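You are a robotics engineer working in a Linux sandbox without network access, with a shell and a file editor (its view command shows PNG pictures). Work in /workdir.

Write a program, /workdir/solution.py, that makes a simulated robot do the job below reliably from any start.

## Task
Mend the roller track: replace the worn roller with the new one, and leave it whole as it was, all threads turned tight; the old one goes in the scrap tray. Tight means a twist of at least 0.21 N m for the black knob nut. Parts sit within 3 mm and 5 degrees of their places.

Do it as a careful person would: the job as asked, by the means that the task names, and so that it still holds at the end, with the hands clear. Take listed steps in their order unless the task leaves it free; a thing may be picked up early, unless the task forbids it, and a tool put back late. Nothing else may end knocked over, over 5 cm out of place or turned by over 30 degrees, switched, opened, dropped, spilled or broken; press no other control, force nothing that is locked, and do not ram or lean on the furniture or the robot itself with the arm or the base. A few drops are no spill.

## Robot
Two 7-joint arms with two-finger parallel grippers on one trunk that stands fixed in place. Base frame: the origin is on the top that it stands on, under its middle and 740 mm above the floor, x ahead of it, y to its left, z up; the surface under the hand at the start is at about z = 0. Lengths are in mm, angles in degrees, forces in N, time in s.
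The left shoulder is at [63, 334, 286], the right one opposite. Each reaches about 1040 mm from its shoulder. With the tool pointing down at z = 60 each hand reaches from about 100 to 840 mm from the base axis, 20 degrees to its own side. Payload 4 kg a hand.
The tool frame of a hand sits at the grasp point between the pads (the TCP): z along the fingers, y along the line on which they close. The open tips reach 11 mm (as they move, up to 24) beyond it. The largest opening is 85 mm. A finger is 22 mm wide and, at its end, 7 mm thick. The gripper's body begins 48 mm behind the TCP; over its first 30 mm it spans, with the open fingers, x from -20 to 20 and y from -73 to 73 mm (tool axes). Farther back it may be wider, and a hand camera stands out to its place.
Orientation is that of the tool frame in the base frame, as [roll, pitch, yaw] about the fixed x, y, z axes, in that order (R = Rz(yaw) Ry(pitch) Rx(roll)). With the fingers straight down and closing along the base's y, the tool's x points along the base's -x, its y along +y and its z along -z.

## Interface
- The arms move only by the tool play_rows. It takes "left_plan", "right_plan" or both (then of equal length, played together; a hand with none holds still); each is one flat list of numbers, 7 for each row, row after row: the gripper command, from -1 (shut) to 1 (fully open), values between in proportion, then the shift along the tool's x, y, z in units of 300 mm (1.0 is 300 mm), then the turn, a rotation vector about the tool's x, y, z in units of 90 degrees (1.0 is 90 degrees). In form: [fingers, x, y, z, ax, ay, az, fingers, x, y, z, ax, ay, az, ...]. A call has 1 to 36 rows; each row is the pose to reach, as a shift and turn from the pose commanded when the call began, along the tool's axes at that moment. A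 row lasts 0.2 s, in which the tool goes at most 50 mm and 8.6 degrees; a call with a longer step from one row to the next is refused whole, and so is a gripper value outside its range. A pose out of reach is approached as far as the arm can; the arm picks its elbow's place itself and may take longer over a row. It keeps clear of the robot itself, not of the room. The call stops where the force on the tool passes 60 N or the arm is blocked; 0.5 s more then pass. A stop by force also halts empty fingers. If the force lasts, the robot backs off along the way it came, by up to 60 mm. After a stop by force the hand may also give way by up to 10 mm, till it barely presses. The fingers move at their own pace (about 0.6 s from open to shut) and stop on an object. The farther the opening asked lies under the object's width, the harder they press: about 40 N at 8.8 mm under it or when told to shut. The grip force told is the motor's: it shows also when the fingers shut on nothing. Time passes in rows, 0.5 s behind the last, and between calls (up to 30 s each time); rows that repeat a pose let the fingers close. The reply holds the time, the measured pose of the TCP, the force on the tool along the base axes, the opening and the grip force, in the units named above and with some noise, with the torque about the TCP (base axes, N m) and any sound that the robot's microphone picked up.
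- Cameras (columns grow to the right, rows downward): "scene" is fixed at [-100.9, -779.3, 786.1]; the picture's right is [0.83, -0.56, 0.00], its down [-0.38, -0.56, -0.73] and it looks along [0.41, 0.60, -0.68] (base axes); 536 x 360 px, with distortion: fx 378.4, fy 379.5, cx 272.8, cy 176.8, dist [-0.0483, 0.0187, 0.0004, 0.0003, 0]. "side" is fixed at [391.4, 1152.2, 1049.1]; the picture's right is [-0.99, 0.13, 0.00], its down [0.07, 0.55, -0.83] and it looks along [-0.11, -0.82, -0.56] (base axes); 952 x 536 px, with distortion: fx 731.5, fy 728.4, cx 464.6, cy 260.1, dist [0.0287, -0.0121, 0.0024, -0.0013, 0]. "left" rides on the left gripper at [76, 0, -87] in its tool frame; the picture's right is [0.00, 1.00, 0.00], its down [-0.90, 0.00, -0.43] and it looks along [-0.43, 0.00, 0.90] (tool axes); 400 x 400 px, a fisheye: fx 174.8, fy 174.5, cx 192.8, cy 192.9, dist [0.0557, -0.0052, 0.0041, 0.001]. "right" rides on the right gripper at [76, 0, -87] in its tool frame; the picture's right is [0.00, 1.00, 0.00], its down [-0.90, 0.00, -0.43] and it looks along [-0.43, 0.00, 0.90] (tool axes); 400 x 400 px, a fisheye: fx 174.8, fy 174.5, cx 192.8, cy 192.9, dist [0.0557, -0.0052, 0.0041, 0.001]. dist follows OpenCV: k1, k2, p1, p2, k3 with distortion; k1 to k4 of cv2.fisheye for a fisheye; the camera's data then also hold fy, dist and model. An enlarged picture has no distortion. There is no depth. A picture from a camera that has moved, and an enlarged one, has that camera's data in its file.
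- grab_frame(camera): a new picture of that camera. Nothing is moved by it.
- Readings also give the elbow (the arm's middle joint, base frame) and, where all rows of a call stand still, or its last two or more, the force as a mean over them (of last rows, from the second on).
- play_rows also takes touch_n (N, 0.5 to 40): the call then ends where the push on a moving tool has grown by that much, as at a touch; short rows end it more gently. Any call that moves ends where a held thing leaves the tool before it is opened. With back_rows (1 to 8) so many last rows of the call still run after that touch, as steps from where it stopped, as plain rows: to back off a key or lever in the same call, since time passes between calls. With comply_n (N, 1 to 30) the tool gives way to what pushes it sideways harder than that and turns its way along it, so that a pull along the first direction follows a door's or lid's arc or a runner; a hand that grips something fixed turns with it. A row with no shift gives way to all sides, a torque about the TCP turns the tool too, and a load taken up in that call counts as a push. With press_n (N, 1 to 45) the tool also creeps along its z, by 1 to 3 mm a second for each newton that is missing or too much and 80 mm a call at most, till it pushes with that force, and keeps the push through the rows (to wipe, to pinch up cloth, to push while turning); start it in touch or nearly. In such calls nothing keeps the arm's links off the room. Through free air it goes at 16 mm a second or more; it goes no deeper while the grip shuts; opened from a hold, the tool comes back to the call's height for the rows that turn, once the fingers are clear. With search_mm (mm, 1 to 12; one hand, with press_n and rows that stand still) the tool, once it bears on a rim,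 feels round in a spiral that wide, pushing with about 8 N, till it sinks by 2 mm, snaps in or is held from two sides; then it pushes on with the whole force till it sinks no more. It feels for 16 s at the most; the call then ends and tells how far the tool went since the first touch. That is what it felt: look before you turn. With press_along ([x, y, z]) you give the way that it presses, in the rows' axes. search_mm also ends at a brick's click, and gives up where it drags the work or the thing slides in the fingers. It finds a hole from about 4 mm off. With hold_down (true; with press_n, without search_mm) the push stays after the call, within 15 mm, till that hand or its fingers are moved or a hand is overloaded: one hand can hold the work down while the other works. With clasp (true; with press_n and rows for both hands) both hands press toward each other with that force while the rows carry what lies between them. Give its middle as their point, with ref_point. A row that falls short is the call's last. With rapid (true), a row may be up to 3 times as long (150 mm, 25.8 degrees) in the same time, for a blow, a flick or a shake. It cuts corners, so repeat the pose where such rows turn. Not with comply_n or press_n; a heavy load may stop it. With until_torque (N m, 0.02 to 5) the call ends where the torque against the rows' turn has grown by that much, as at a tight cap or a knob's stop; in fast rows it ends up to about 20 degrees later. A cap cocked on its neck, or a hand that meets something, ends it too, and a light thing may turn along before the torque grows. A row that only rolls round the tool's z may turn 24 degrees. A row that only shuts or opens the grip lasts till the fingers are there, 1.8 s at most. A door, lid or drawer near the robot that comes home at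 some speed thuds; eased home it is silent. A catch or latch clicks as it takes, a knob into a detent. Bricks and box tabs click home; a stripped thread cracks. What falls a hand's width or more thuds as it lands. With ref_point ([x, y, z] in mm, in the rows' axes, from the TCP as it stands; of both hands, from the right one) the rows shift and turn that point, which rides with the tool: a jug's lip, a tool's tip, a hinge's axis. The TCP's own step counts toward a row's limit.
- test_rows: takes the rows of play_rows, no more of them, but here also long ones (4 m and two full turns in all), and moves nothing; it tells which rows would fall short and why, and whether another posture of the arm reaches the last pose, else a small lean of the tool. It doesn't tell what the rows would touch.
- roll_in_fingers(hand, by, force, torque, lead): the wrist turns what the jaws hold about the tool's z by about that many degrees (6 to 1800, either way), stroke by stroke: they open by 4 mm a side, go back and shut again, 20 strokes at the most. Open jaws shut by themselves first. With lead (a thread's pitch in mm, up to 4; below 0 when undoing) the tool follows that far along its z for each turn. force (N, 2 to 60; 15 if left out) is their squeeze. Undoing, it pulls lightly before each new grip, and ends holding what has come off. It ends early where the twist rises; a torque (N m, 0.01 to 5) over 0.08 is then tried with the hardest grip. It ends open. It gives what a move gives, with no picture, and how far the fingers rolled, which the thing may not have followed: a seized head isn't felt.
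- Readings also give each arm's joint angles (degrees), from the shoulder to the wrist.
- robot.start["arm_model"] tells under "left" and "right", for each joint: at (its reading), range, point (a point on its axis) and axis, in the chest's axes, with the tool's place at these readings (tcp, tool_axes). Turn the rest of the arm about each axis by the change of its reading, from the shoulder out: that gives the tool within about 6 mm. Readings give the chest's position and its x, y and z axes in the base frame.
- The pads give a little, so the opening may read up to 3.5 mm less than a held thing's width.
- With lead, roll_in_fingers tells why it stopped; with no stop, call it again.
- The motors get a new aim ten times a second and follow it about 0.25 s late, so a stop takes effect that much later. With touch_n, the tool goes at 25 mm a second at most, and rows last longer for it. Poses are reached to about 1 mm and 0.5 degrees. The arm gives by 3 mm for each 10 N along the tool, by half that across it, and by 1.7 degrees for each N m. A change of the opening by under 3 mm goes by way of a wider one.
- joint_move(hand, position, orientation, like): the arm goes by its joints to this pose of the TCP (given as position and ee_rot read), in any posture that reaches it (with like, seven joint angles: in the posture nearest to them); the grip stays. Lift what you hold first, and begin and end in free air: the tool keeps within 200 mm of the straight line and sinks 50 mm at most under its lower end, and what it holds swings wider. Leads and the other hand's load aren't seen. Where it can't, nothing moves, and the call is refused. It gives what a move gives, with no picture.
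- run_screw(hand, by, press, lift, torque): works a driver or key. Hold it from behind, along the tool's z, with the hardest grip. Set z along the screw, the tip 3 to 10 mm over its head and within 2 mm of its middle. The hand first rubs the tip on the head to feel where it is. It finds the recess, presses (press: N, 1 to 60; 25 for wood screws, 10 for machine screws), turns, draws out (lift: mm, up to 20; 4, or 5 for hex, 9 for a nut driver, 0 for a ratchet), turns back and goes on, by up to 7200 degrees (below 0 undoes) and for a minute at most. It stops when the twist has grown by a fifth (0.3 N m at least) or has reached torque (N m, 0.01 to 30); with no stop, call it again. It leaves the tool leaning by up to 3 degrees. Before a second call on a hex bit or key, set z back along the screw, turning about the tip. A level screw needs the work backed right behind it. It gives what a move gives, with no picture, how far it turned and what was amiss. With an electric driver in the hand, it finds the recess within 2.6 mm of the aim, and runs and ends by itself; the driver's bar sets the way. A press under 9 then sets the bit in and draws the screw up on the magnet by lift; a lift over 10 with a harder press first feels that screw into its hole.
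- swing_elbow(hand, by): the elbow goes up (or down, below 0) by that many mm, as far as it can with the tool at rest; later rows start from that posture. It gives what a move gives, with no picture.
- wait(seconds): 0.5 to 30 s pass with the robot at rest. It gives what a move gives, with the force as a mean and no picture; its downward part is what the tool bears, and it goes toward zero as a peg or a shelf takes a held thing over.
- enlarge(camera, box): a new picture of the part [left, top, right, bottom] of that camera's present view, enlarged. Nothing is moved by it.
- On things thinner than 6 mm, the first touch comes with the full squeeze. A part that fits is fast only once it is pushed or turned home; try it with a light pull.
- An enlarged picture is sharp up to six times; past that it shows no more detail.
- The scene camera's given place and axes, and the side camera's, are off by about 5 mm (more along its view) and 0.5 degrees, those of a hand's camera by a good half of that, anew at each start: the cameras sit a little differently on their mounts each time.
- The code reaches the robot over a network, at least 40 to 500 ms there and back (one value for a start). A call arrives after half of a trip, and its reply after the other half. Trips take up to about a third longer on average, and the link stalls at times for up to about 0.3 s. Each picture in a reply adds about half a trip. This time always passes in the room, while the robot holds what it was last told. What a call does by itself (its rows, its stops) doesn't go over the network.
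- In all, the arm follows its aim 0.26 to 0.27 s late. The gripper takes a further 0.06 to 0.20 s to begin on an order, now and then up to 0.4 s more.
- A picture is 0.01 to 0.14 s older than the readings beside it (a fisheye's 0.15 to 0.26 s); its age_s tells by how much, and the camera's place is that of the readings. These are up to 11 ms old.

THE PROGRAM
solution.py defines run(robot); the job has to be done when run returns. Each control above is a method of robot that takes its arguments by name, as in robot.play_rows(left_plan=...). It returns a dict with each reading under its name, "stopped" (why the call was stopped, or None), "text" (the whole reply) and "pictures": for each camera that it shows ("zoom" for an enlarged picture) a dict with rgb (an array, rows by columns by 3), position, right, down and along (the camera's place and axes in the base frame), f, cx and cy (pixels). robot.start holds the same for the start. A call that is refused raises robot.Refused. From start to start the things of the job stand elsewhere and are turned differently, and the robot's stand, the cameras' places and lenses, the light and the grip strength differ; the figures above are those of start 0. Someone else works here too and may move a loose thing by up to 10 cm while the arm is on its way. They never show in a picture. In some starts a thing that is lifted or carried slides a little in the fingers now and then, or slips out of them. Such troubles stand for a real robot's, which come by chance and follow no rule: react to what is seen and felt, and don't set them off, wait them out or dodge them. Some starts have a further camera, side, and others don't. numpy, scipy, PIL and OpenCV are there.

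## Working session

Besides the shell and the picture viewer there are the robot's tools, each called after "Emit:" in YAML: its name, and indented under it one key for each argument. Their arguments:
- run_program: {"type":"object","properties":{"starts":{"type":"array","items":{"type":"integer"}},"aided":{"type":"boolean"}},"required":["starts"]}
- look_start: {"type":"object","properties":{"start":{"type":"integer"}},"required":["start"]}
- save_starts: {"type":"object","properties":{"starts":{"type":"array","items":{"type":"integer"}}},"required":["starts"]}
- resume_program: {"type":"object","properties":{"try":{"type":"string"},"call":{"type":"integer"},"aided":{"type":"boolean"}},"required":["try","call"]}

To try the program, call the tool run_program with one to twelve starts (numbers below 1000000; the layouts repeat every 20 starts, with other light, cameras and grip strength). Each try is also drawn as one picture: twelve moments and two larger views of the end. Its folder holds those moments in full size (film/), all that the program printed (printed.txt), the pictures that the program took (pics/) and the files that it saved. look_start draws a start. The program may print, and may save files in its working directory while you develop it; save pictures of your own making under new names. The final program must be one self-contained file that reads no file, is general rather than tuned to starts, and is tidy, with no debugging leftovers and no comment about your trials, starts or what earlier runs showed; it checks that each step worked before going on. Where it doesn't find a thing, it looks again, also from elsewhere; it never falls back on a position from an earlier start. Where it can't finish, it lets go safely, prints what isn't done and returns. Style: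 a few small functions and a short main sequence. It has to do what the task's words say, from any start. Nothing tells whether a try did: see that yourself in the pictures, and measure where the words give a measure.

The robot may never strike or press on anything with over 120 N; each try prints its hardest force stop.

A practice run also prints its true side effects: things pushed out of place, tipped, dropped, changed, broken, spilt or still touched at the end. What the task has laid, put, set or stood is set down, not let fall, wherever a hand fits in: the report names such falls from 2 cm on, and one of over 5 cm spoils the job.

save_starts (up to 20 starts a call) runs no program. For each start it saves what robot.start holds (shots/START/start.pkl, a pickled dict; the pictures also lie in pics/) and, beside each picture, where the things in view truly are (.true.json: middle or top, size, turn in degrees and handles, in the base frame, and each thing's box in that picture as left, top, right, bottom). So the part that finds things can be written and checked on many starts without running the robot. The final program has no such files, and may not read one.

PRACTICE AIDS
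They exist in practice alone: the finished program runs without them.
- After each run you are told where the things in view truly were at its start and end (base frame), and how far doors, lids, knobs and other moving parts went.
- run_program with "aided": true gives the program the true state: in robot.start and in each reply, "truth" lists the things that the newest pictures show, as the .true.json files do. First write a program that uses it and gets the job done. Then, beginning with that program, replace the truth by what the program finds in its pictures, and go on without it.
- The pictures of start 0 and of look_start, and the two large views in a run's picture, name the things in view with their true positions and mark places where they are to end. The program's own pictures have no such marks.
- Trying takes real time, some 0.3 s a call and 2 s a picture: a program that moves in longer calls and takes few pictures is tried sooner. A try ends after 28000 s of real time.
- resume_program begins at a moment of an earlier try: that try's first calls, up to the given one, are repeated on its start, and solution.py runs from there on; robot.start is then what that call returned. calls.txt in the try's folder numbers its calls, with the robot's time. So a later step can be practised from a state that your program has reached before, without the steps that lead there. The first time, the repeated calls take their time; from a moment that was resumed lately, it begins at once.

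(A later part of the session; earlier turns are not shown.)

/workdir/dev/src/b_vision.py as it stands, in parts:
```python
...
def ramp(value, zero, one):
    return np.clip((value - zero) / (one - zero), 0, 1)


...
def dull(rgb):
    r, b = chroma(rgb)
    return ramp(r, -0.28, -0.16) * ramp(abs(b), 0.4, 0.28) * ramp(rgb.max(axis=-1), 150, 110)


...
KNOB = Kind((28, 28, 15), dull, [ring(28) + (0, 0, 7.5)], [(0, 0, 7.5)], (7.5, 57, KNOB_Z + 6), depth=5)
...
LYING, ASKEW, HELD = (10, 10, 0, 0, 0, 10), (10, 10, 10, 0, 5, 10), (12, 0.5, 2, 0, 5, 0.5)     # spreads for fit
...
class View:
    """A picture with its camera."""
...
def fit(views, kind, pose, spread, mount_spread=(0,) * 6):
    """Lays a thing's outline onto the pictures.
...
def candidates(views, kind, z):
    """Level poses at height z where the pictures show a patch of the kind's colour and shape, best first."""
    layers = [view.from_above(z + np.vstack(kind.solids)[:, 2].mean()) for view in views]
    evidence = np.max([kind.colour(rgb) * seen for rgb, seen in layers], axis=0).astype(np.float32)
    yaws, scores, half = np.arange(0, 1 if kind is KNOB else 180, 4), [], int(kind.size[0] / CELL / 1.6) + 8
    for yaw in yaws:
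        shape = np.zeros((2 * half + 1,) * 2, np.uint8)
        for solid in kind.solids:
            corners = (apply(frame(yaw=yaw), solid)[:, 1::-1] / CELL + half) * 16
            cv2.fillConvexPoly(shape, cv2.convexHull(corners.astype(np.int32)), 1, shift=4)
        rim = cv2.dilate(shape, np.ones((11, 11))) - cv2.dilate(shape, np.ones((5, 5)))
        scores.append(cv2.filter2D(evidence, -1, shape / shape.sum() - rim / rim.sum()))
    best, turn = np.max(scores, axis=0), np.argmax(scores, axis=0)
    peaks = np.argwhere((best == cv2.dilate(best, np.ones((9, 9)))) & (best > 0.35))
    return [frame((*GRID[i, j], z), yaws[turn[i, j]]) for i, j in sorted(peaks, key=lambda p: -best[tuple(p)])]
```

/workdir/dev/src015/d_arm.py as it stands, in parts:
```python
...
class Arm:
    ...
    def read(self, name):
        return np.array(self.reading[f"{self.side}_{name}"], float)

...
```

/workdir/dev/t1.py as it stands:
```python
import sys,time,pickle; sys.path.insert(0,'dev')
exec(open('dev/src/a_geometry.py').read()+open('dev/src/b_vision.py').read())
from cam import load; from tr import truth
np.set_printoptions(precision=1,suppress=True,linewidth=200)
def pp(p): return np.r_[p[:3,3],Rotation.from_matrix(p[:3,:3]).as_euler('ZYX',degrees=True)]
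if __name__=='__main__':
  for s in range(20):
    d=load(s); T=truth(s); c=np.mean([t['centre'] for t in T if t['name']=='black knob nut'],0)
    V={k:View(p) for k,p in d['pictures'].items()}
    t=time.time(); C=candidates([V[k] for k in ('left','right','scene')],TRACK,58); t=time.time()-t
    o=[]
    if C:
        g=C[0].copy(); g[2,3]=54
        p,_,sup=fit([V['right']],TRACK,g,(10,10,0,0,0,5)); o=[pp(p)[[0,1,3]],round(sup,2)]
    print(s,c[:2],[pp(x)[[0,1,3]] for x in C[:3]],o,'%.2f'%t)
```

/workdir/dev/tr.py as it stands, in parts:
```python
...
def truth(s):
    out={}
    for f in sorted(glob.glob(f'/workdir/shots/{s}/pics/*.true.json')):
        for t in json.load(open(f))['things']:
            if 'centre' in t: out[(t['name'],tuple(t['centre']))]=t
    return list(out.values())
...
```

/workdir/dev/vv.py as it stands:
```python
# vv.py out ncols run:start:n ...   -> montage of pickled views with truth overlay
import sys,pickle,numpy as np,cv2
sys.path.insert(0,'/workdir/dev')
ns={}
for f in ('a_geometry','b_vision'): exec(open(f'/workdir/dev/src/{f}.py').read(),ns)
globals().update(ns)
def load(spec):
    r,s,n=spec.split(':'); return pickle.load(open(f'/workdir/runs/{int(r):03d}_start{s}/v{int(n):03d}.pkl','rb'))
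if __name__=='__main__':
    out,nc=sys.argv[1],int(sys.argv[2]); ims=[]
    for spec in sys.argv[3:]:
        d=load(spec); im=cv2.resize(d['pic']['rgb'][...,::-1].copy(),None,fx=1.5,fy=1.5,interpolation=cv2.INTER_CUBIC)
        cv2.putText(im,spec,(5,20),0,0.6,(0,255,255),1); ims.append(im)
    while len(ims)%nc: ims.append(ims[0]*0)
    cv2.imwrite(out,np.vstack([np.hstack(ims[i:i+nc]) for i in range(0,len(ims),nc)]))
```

View /tmp/m1.png

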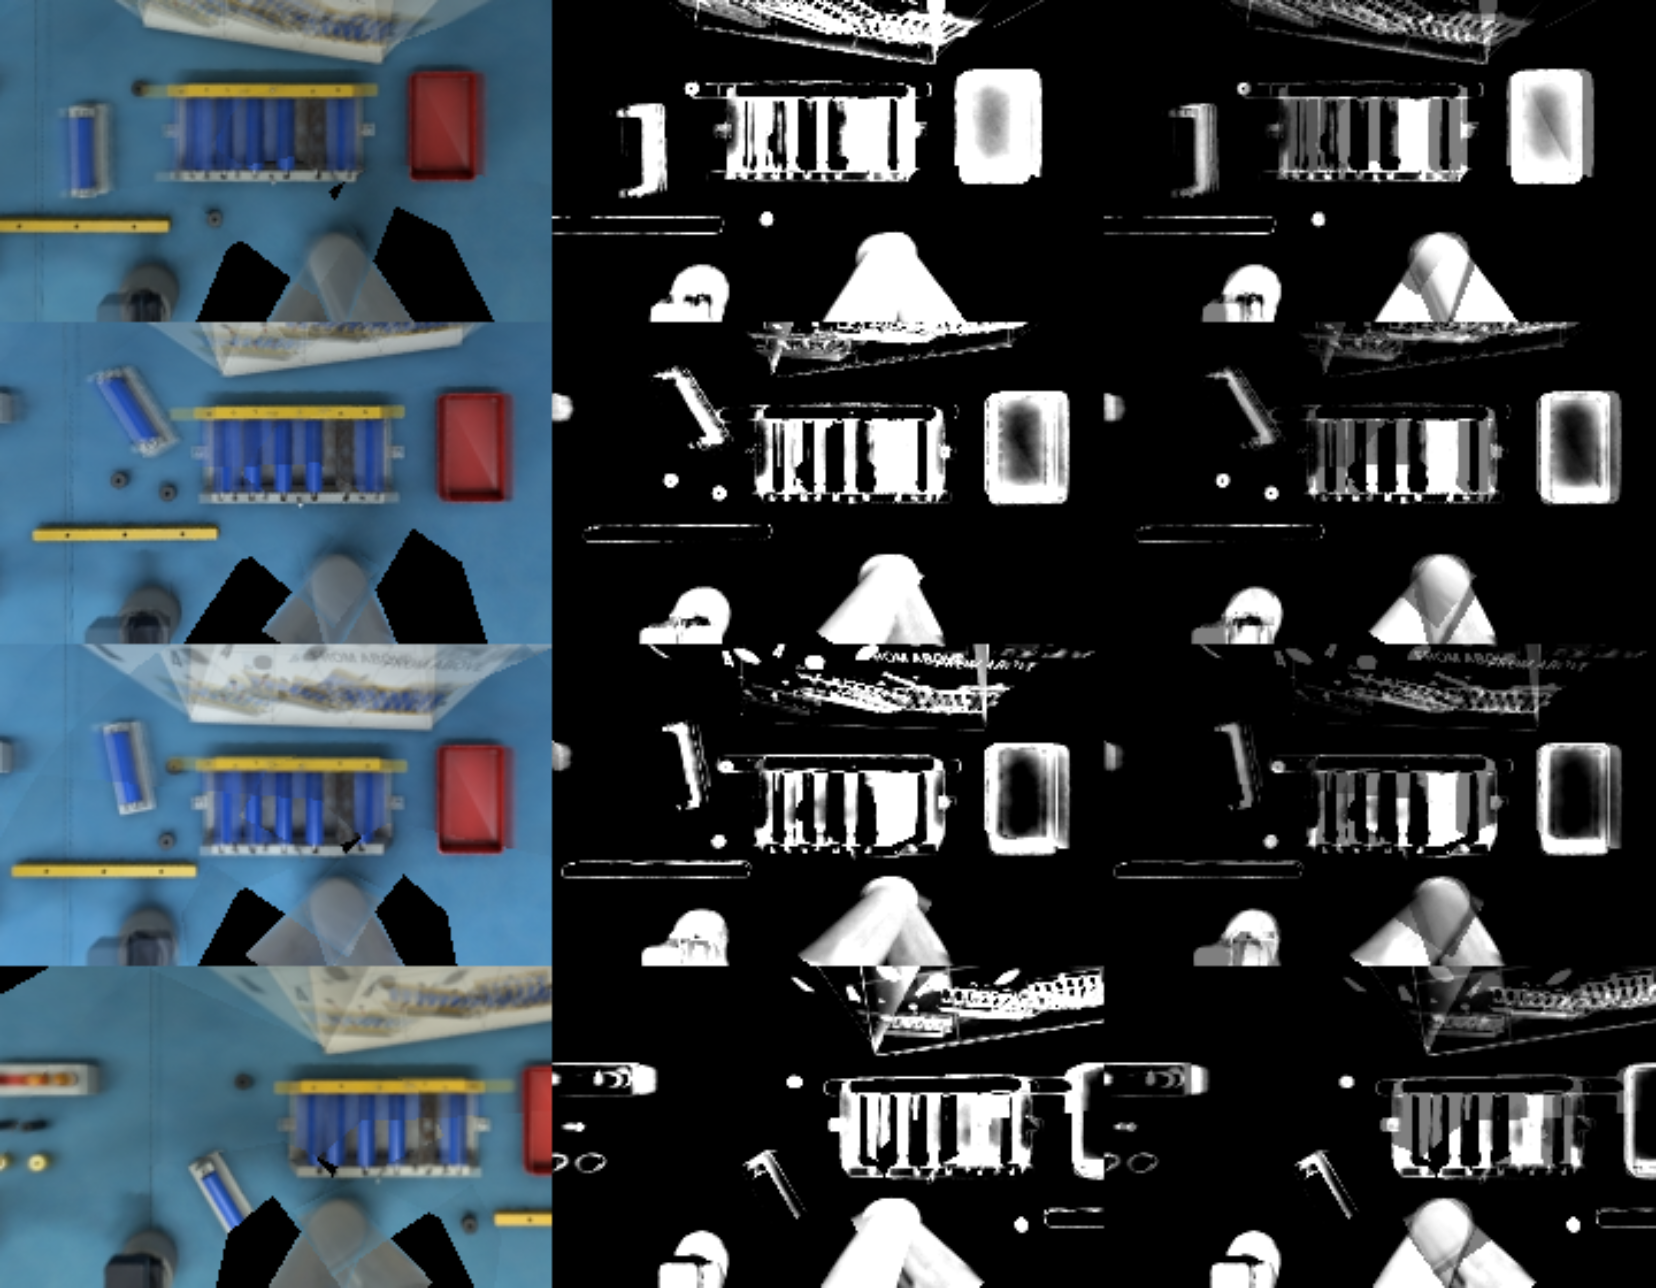

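```bash
cd /workdir/dev; cat > /tmp/k2.py <<'EOF'
import sys; sys.path.insert(0,'/workdir/dev'); from sv import *
exec(open('/workdir/dev/src/c_room.py').read(),globals())
np.set_printoptions(precision=1,suppress=True,linewidth=200)
for s in (0,13):
    ds=[load(f'15:{s}:{n}') for n in (24,25,26)]
    views=[View(d['pic'],d['corr'],d['gap']) for d in ds]
    print([t['centre'] for t in ds[1]['truth'] if 'knob' in t['name']])
    for g in candidates(views,KNOB,7.5)[:8]:
        p,_,sup=fit(views,KNOB,g,LYING); print(g[:3,3],p[:3,3],sup)
EOF
python3 /tmp/k2.py
```

```text
[[136.0, -116.0, 8.0], [364.0, 16.0, 8.0]]
[ 112.  -820.     7.5] [ 110.8 -820.2    7.5] 0.2222222222222222
[ 580.  -116.     7.5] [ 591.  -116.3    7.5] 0.08888888888888889
[320.   84.    7.5] [324.   97.7   7.5] 0.2962962962962963
[576.   -4.    7.5] [567.8  -9.1   7.5] 0.19444444444444445
[372.  296.    7.5] [381.6 301.5   7.5] 0.25
[228.  -60.    7.5] [216.5 -64.4   7.5] 0.25
[ 752.  -120.     7.5] [ 750.2 -114.9    7.5] 0.3333333333333333
[ 336.  -360.     7.5] [ 336.7 -355.1    7.5] 0.3333333333333333
[[65.0, -560.0, 8.0], [316.0, -164.0, 8.0]]
[ 184.  -560.     7.5] [ 181.3 -563.7    7.5] 0.3333333333333333
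[320.   96.    7.5] [331.4 101.6   7.5] 0.3333333333333333
[ 280.  -652.     7.5] [ 282.8 -653.4    7.5] 0.2777777777777778
[36.  16.   7.5] [29.  26.9  7.5] 0.2777777777777778
[ 796.  -120.     7.5] [ 798.3 -116.9    7.5] 0.29411764705882354
[684.   20.    7.5] [685.9  27.1   7.5] 0.1111111111111111
[ 188.  -260.     7.5] [ 180.  -257.2    7.5] 0.3333333333333333
[ 328.  -656.     7.5] [ 329.2 -658.3    7.5] 0.2962962962962963
```

```bash
cd /workdir/dev; python3 - <<'EOF'
s=open('src/b_vision.py').read()
s=s.replace('''    evidence = np.max([kind.colour(rgb) * seen for rgb, seen in layers], axis=0).astype(np.float32)
''','''    votes, voters = np.sum([(kind.colour(rgb) * seen, seen) for rgb, seen in layers], axis=0)
    evidence = np.float32(votes / np.maximum(voters, 1))
''')
s=s.replace('''        rim = cv2.dilate(shape, np.ones((11, 11))) - cv2.dilate(shape, np.ones((5, 5)))
        scores.append(cv2.filter2D(evidence, -1, shape / shape.sum() - rim / rim.sum()))''','''        core, rim = cv2.erode(shape, None), cv2.dilate(shape, None, iterations=4) - cv2.dilate(shape, None)
        scores.append(cv2.filter2D(evidence, -1, core / core.sum() - 1.5 * rim / rim.sum()))''')
s=s.replace("(best > 0.35))","(best > 0.2))")
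s=s.replace("return ramp(r, -0.28, -0.16) * ramp(abs(b), 0.4, 0.28) * ramp(rgb.max(axis=-1), 150, 110)","return ramp(r, -0.28, -0.16) * ramp(r, 0.7, 0.5) * ramp(abs(b), 0.4, 0.28) * ramp(rgb.max(axis=-1), 150, 110)")
open('src/b_vision.py','w').write(s)
EOF
python3 /tmp/k2.py; OMP_NUM_THREADS=1 python3 es.py 15 knob,rail,roller,tray moved "(24,)"; cd ..;  OMP_NUM_THREADS=1 python3 dev/t1.py | cut -c1-110
```

```text
[[136.0, -116.0, 8.0], [364.0, 16.0, 8.0]]
[ 136.  -116.     7.5] [ 135.3 -115.1    7.5] 1.0
[ 796.  -960.     7.5] [ 795.  -959.5    7.5] 0.47058823529411764
[364.   16.    7.5] [364.   15.9   7.5] 0.6666666666666666
[228.  404.    7.5] [228.  404.4   7.5] 0.6
[ 120.  -816.     7.5] [ 111.6 -819.5    7.5] 0.2222222222222222
[736.  -56.    7.5] [738.3 -56.5   7.5] 0.07692307692307693
[ 228.  -212.     7.5] [ 234.9 -211.5    7.5] 0.5
[224.  468.    7.5] [223.7 462.4   7.5] 0.4444444444444444
[[65.0, -560.0, 8.0], [316.0, -164.0, 8.0]]
[  68.  -560.     7.5] [  65.2 -559.5    7.5] 0.8888888888888888
[ 316.  -164.     7.5] [ 316.3 -163.7    7.5] 0.9166666666666666
[ 796.  -116.     7.5] [ 799.8 -116.2    7.5] 0.5833333333333334
[   72.  -1016.      7.5] [   69.  -1020.4     7.5] 0.25
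[  144.  -1012.      7.5] [  143.7 -1019.2     7.5] 0.23076923076923078
[ 180.  -560.     7.5] [ 180.8 -563.3    7.5] 0.3611111111111111
[ 184.  -260.     7.5] [ 178.6 -257.3    7.5] 0.3888888888888889
[ 208.  -404.     7.5] [ 199.  -405.7    7.5] 0.2777777777777778
knob table 20 ok 18 t 6.2 mean [ 0.2 -0.1 -0.5  0.   0.   0.   0.9] sd [0.6 0.7 0.  0.  0.  0.  0.1] minsup 0.67
     ('14', 24, array([135., -69.,   8.]), array([149.9, 128.1,  -0.5,   0. ,   0. ,   0. ,   0.3]))
     ('4', 24, array([304., -45.,   8.]), array([-346.1,  106.4,   -0.5,    0. ,    0. ,    0. ,    0.8]))
rail table 10 ok 10 t 4.5 mean [-0.1 -0.6  0.   0.   0.   0.1  0.7] sd [0.6 0.6 0.  0.  0.  0.3 0.2] minsup 0.50
rail track 10 ok 10 t 1.1 mean [-0.2  0.3  0.   0.   0.   0.1  1. ] sd [0.2 0.5 0.  0.  0.  0.1 0. ] minsup 0.89
roller table 10 ok 8 t 11.3 mean [-0.2  0.7  0.   0.   0.   0.1  0.9] sd [0.4 0.6 0.  0.  0.  0.3 0.1] minsup 0.73
     ('13', 24, array([ 112., -135.,   28.]), array([-80.1,  -3. ,   0. ,   0. ,   0. ,   4.7,   0.3]))
     ('18', 24, array([251., 301.,  28.]), array([ 0.3, -1.4,  8. ,  0. ,  0. ,  0. ,  0.7]))
roller track 10 ok 10 t 11.3 mean [0.1 0.5 0.  0.  0.  0.1 0.8] sd [1.3 0.2 0.  0.  0.  0.2 0.1] minsup 0.60
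tray table 10 ok 9 t 2.4 mean [ 1.6  0.2 -0.3  0.   0.   0.2  0.6] sd [0.8 1.1 0.2 0.  0.  0.6 0.1] minsup 0.55
     ('1', 24, array([ 300., -560.,   18.]), array([ 2.5, -0.1,  0. ,  0. ,  0. ,  0.3,  0.6]))
     ('14', 24, array([ 250., -610.,   18.]), array([ 3.3, -0.3, -0.5,  0. ,  0. ,  0.2,  0.6]))
     ('18', 24, array([146., -83.,  18.]), array([-2.3,  9.1, -0.5,  0. ,  0. , -1.1,  0.6]))
0 [ 290. -210.] [array([ 288., -212.,   92.]), array([ 424., -216.,   88.]), array([ 148., -220.,   92.])] [ar
1 [ 290. -260.] [array([ 288., -264.,   88.]), array([ 284., -428.,   88.]), array([ 152., -260.,   88.])] [ar
2 [290. -10.] [array([288., -12.,  92.]), array([424., -20.,  88.]), array([152., -16.,  92.])] [array([290.3,
3 [240. -60.] [array([240., -56.,  88.]), array([108., -52.,  88.]), array([376., -52.,  92.])] [array([235.7,
4 [ 240. -260.] [array([ 232., -256.,   88.]), array([  92., -252.,   92.]), array([ 368., -264.,   88.])] [ar
5 [ 290. -310.] [array([ 292., -304.,   88.]), array([ 296., -140.,   88.]), array([ 428., -308.,   88.])] [ar
6 [290. -10.] [array([292., -12.,  92.]), array([296., 156.,  88.]), array([428.,  -8.,  92.])] [array([292.3,
7 [ 240. -210.] [array([ 236., -212.,   92.]), array([240., -52.,  88.]), array([ 100., -212.,   92.])] [array
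8 [ 240. -210.] [array([ 244., -212.,   92.]), array([ 380., -212.,   92.]), array([ 108., -216.,   92.])] [ar
9 [ 240. -410.] [array([ 244., -408.,   92.]), array([ 244., -260.,   92.]), array([ 112., -412.,   92.])] [ar
10 [ 290. -210.] [array([ 292., -212.,   92.]), array([292., -44.,  92.]), array([ 156., -216.,   92.])] [arra
11 [ 290. -260.] [array([ 288., -260.,   88.]), array([288., -96.,  92.]), array([ 156., -256.,   88.])] [arra
12 [ 290. -260.] [array([ 288., -260.,   92.]), array([288., -92.,  88.]), array([ 288., -428.,   92.])] [arra
13 [ 240. -410.] [array([ 240., -416.,   92.]), array([ 236., -580.,   88.]), array([ 376., -412.,   92.])] [a
14 [ 240. -310.] [array([ 240., -312.,   92.]), array([ 376., -308.,   92.]), array([ 240., -152.,   92.])] [a
15 [290. -10.] [array([288.,  -8.,  92.]), array([440., 768.,  88.]), array([444., 820.,  88.])] [array([285.8
16 [240. -60.] [array([248., -52.,  88.]), array([112., -44.,  88.]), array([248., 112.,  88.])] [array([240.3
17 [ 240. -410.] [array([ 244., -408.,   92.]), array([ 380., -412.,   88.]), array([ 108., -412.,   92.])] [a
18 [290. -10.] [array([292., -12.,  92.]), array([ 292., -172.,   92.]), array([156., -16.,  92.])] [array([29
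19 [ 290. -410.] [array([ 288., -412.,   92.]), array([ 292., -244.,   88.]), array([ 424., -412.,   92.])] [a
```

```bash
cd /workdir/runs; grep -B4 -A3 "lift .* False" 015_start*/printed.txt | cut -c1-260; ls 015_start1; tail -5 015_start1/calls.txt | cut -c1-300
```

```text
015_start0/printed.txt- 433.7   choose far rail pick [ 357.7 -210.4   73.5  -90.     0.    -0. ] place [ 172.  -608.    27.5  -90.     0.    -0. ] target [ 172. -608.    8.  -90.    0.    0.]
015_start0/printed.txt- 443.3    f 10 ['touch_n'] [ 357.3 -210.3   73.7  -90.1    0.    -0.3] lag [ 0.4 -0.1 -0.2] F [0.1, -0.4, 0.4] Tz -0.03 gap 38.3  
015_start0/printed.txt- 444.9   fit v027 guide rail guess [ 357.3 -210.2   54.   -90.1    0.    -0.3] -> [ 356.9 -210.2   54.8  -90.1   -0.1   -0.3] sup 0.69 ('TRUE', [357.0, -210.0, 54.0], -90.0, 0) 
015_start0/printed.txt- 447.7    f 10 ['touch_n'] [ 358.1 -210.5   87.4  -90.     0.    -0.1] lag [-0.4  0.1 32.1] F [-0.3, 0.2, -1.8] Tz -0.11 gap 5.8 stopped in row 6 (right hand): the force on the tool changed 
015_start0/printed.txt: 450.7   lift far rail False
015_start0/printed.txt- 450.7   pick_up far rail False
015_start0/printed.txt- 450.7   choose far rail pick [ 357.7 -210.4   73.5  -90.     0.    -0. ] place [ 172.  -608.    27.5  -90.     0.    -0. ] target [ 172. -608.    8.  -90.    0.    0.]
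015_start0/printed.txt- 453.4   fit v028 guide rail guess [ 357.7 -210.4   54.   -90.     0.     0. ] -> [ 358.1 -209.7   54.   -90.1    0.     0. ] sup 1.00 ('TRUE', [358.0, -210.0, 54.0], -90.0, 0) 
--
015_start4/printed.txt-1100.1   fit v049 guide rail guess [ 171.5 -259.8   54.   -90.1    0.     0. ] -> [ 171.5 -263.7   54.   -90.2    0.     0. ] sup 1.00 ('TRUE', [172.0, -259.0, 54.0], -90.0, 0) 
015_start4/printed.txt-1103.9    f 10 ['touch_n'] [ 171.1 -256.4   76.8   89.8   32.    -0.1] lag [ 0.4 -0.2 -1. ] F [-0.3, -0.2, -0.2] Tz 0.02 gap 38.4  
015_start4/printed.txt-1105.2   fit v050 guide rail guess [ 171.2 -263.5   55.   -90.    -0.     0.1] -> [ 171.3 -258.7   54.3  -90.2    0.     0.1] sup 1.00 ('TRUE', [171.0, -259.0, 54.0], -90.0, 0) 
015_start4/printed.txt-1108.1    f 10 ['touch_n'] [ 172.3 -256.7  122.7   89.8   31.9   -0.1] lag [-0.8  0.1 -0.9] F [0.1, -0.2, -0.1] Tz 0.0 gap 0.1  
015_start4/printed.txt:1110.5   lift near rail False
015_start4/printed.txt-1110.5   pick_up near rail False
015_start4/printed.txt-1110.5   choose near rail pick [ 171.5 -256.6   75.8   89.8   32.    -0. ] place [ 171.5 -252.7   75.8   89.9   32.    -0. ] target [ 171.5 -259.8   54.   -90.1    0.     0. ]
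015_start4/printed.txt-1112.3   fit v051 guide rail guess [ 171.5 -263.7   54.   -90.2    0.     0. ] -> [ 172.5 -264.3   54.   -90.2    0.     0. ] sup 0.99 ('TRUE', [172.0, -260.0, 54.0], -90.0, 0) 
calls.txt
film
film.png
pics
printed.txt
solution.py
v001.pkl
v002.pkl
v003.pkl
v004.pkl
v005.pkl
v006.pkl
v007.pkl
v008.pkl
v009.pkl
v010.pkl
v011.pkl
v012.pkl
v013.pkl
v014.pkl
v015.pkl
v016.pkl
v017.pkl
v018.pkl
v019.pkl
v020.pkl
v021.pkl
v022.pkl
v023.pkl
v024.pkl
v025.pkl
v026.pkl
v027.pkl
v028.pkl
v029.pkl
v030.pkl
v031.pkl
v032.pkl
v033.pkl
v034.pkl
v035.pkl
v036.pkl
v037.pkl
v038.pkl
v039.pkl
v040.pkl
v041.pkl
v042.pkl
v043.pkl
v044.pkl
v045.pkl
v046.pkl
558 1290.7 s wait
559 1292.1 s wait
560 1293.8 s play_rows
561 1295.3 s play_rows
562 1298.3 s play_rows
```

```bash
cd /workdir/dev; cat tr.py; python3 - <<'EOF'
import sys; sys.path.insert(0,'.')
from tr import truth
for t in truth(3): print({k:v for k,v in t.items() if k!='box'})
EOF
python3 - <<'EOF'
import sys; sys.path.insert(0,'/workdir/dev')
from vv import *
d=load('15:18:6'); im=d['pic']['rgb'][:,:,::-1]
import glob
print(glob.glob('/workdir/runs/00[2-7]_start0/*.png')[:30])
EOF
```

```text
import json,glob,pickle
def truth(s):
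    out={}
    for f in sorted(glob.glob(f'/workdir/shots/{s}/pics/*.true.json')):
        for t in json.load(open(f))['things']:
            if 'centre' in t: out[(t['name'],tuple(t['centre']))]=t
    return list(out.values())
if __name__=='__main__':
  for s in range(20):
    d=pickle.load(open(f'/workdir/shots/{s}/start.pkl','rb'))
    print('---',s,list(d['pictures']),d['left_position'],d['right_position'],d['left_ee_rot'],d['right_ee_rot'],d['chest position'])
    for t in sorted(truth(s),key=lambda t:t['name']):
        print('  ',t['name'],t['centre'],t['size'],t['yaw'],t['tilt'])
{'name': 'roller', 'centre': [240.0, 65.0, 36.0], 'size': [28.0, 28.0, 141.0], 'yaw': -90.0, 'tilt': 90, 'foot_top_z': [22.0, 50.0]}
{'name': 'roller', 'centre': [240.0, 15.0, 36.0], 'size': [28.0, 28.0, 141.0], 'yaw': -90.0, 'tilt': 90, 'foot_top_z': [22.0, 50.0]}
{'name': 'roller', 'centre': [240.0, -35.0, 36.0], 'size': [28.0, 28.0, 141.0], 'yaw': -90.0, 'tilt': 90, 'foot_top_z': [22.0, 50.0]}
{'name': 'roller', 'centre': [240.0, -85.0, 36.0], 'size': [28.0, 28.0, 141.0], 'yaw': -90.0, 'tilt': 90, 'foot_top_z': [22.0, 50.0]}
{'name': 'roller', 'centre': [129.0, 192.0, 28.0], 'size': [28.0, 28.0, 141.0], 'yaw': -61.0, 'tilt': 90, 'foot_top_z': [12.0, 44.0]}
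{'name': 'roller', 'centre': [240.0, -185.0, 36.0], 'size': [28.0, 28.0, 141.0], 'yaw': -90.0, 'tilt': 90, 'foot_top_z': [22.0, 50.0]}
{'name': 'guide rail', 'centre': [172.0, -60.0, 54.0], 'size': [320.0, 18.0, 16.0], 'yaw': -90.0, 'tilt': 0, 'foot_top_z': [46.0, 62.0]}
{'name': 'guide rail', 'centre': [308.0, -60.0, 54.0], 'size': [320.0, 18.0, 16.0], 'yaw': -90.0, 'tilt': 0, 'foot_top_z': [46.0, 62.0]}
{'name': 'black knob nut', 'centre': [172.0, -60.0, 70.0], 'size': [28.0, 28.0, 15.0], 'yaw': -90.0, 'tilt': 0, 'foot_top_z': [62.0, 77.0]}
{'name': 'black knob nut', 'centre': [308.0, -60.0, 70.0], 'size': [28.0, 28.0, 15.0], 'yaw': -90.0, 'tilt': 0, 'foot_top_z': [62.0, 77.0]}
{'name': 'worn roller', 'centre': [240.0, -135.0, 36.0], 'size': [28.0, 28.0, 141.0], 'yaw': -90.0, 'tilt': 90, 'foot_top_z': [22.0, 50.0]}
{'name': 'leaflet', 'centre': [482.0, -10.0, 133.0], 'size': [420.0, 193.0, 265.0], 'yaw': -87.0, 'tilt': 0, 'foot_top_z': [0.0, 265.0]}
{'name': 'scrap tray', 'centre': [250.0, -360.0, 18.0], 'size': [110.0, 180.0, 35.0], 'yaw': -90.0, 'tilt': 0, 'foot_top_z': [0.0, 35.0]}
['/workdir/runs/002_start0/a1.png', '/workdir/runs/002_start0/a2.png', '/workdir/runs/002_start0/c0.png', '/workdir/runs/002_start0/c2.png', '/workdir/runs/002_start0/a0.png', '/workdir/runs/002_start0/b2.png', '/workdir/runs/002_start0/c1.png', '/workdir/runs/002_start0/c3.png', '/workdir/runs/002_start0/b0.png', '/workdir/runs/002_start0/b3.png', '/workdir/runs/002_start0/b1.png', '/workdir/runs/002_start0/film.png', '/workdir/runs/003_start0/b4.png', '/workdir/runs/003_start0/a0.png', '/workdir/runs/003_start0/b2.png', '/workdir/runs/003_start0/b0.png', '/workdir/runs/003_start0/b3.png', '/workdir/runs/003_start0/b1.png', '/workdir/runs/003_start0/b5.png', '/workdir/runs/003_start0/film.png',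 '/workdir/runs/006_start0/a1.png', '/workdir/runs/006_start0/a3.png', '/workdir/runs/006_start0/a2.png', '/workdir/runs/006_start0/a0.png', '/workdir/runs/006_start0/a4.png', '/workdir/runs/006_start0/b0.png', '/workdir/runs/006_start0/b1.png', '/workdir/runs/006_start0/film.png', '/workdir/runs/007_start0/a4.png', '/workdir/runs/007_start0/film.png']
```

```bash
cd /workdir/runs/002_start0; python3 - <<'EOF'
import cv2,glob,numpy as np
fs=sorted(glob.glob('[abc]*.png')); ims=[]
for f in fs:
    im=cv2.imread(f); print(f,im.shape); im=cv2.resize(im,(400,300)); cv2.putText(im,f,(5,20),0,0.6,(0,255,255),1); ims.append(im)
while len(ims)%4: ims.append(ims[0]*0)
cv2.imwrite('/tmp/m1.png',np.vstack([np.hstack(ims[i:i+4]) for i in range(0,len(ims),4)]))
EOF
```

```text
a0.png (400, 400, 3)
a1.png (400, 400, 3)
a2.png (400, 400, 3)
b0.png (400, 400, 3)
b1.png (400, 400, 3)
b2.png (400, 400, 3)
b3.png (400, 400, 3)
c0.png (537, 952, 3)
c1.png (537, 952, 3)
c2.png (357, 536, 3)
c3.png (357, 536, 3)
```

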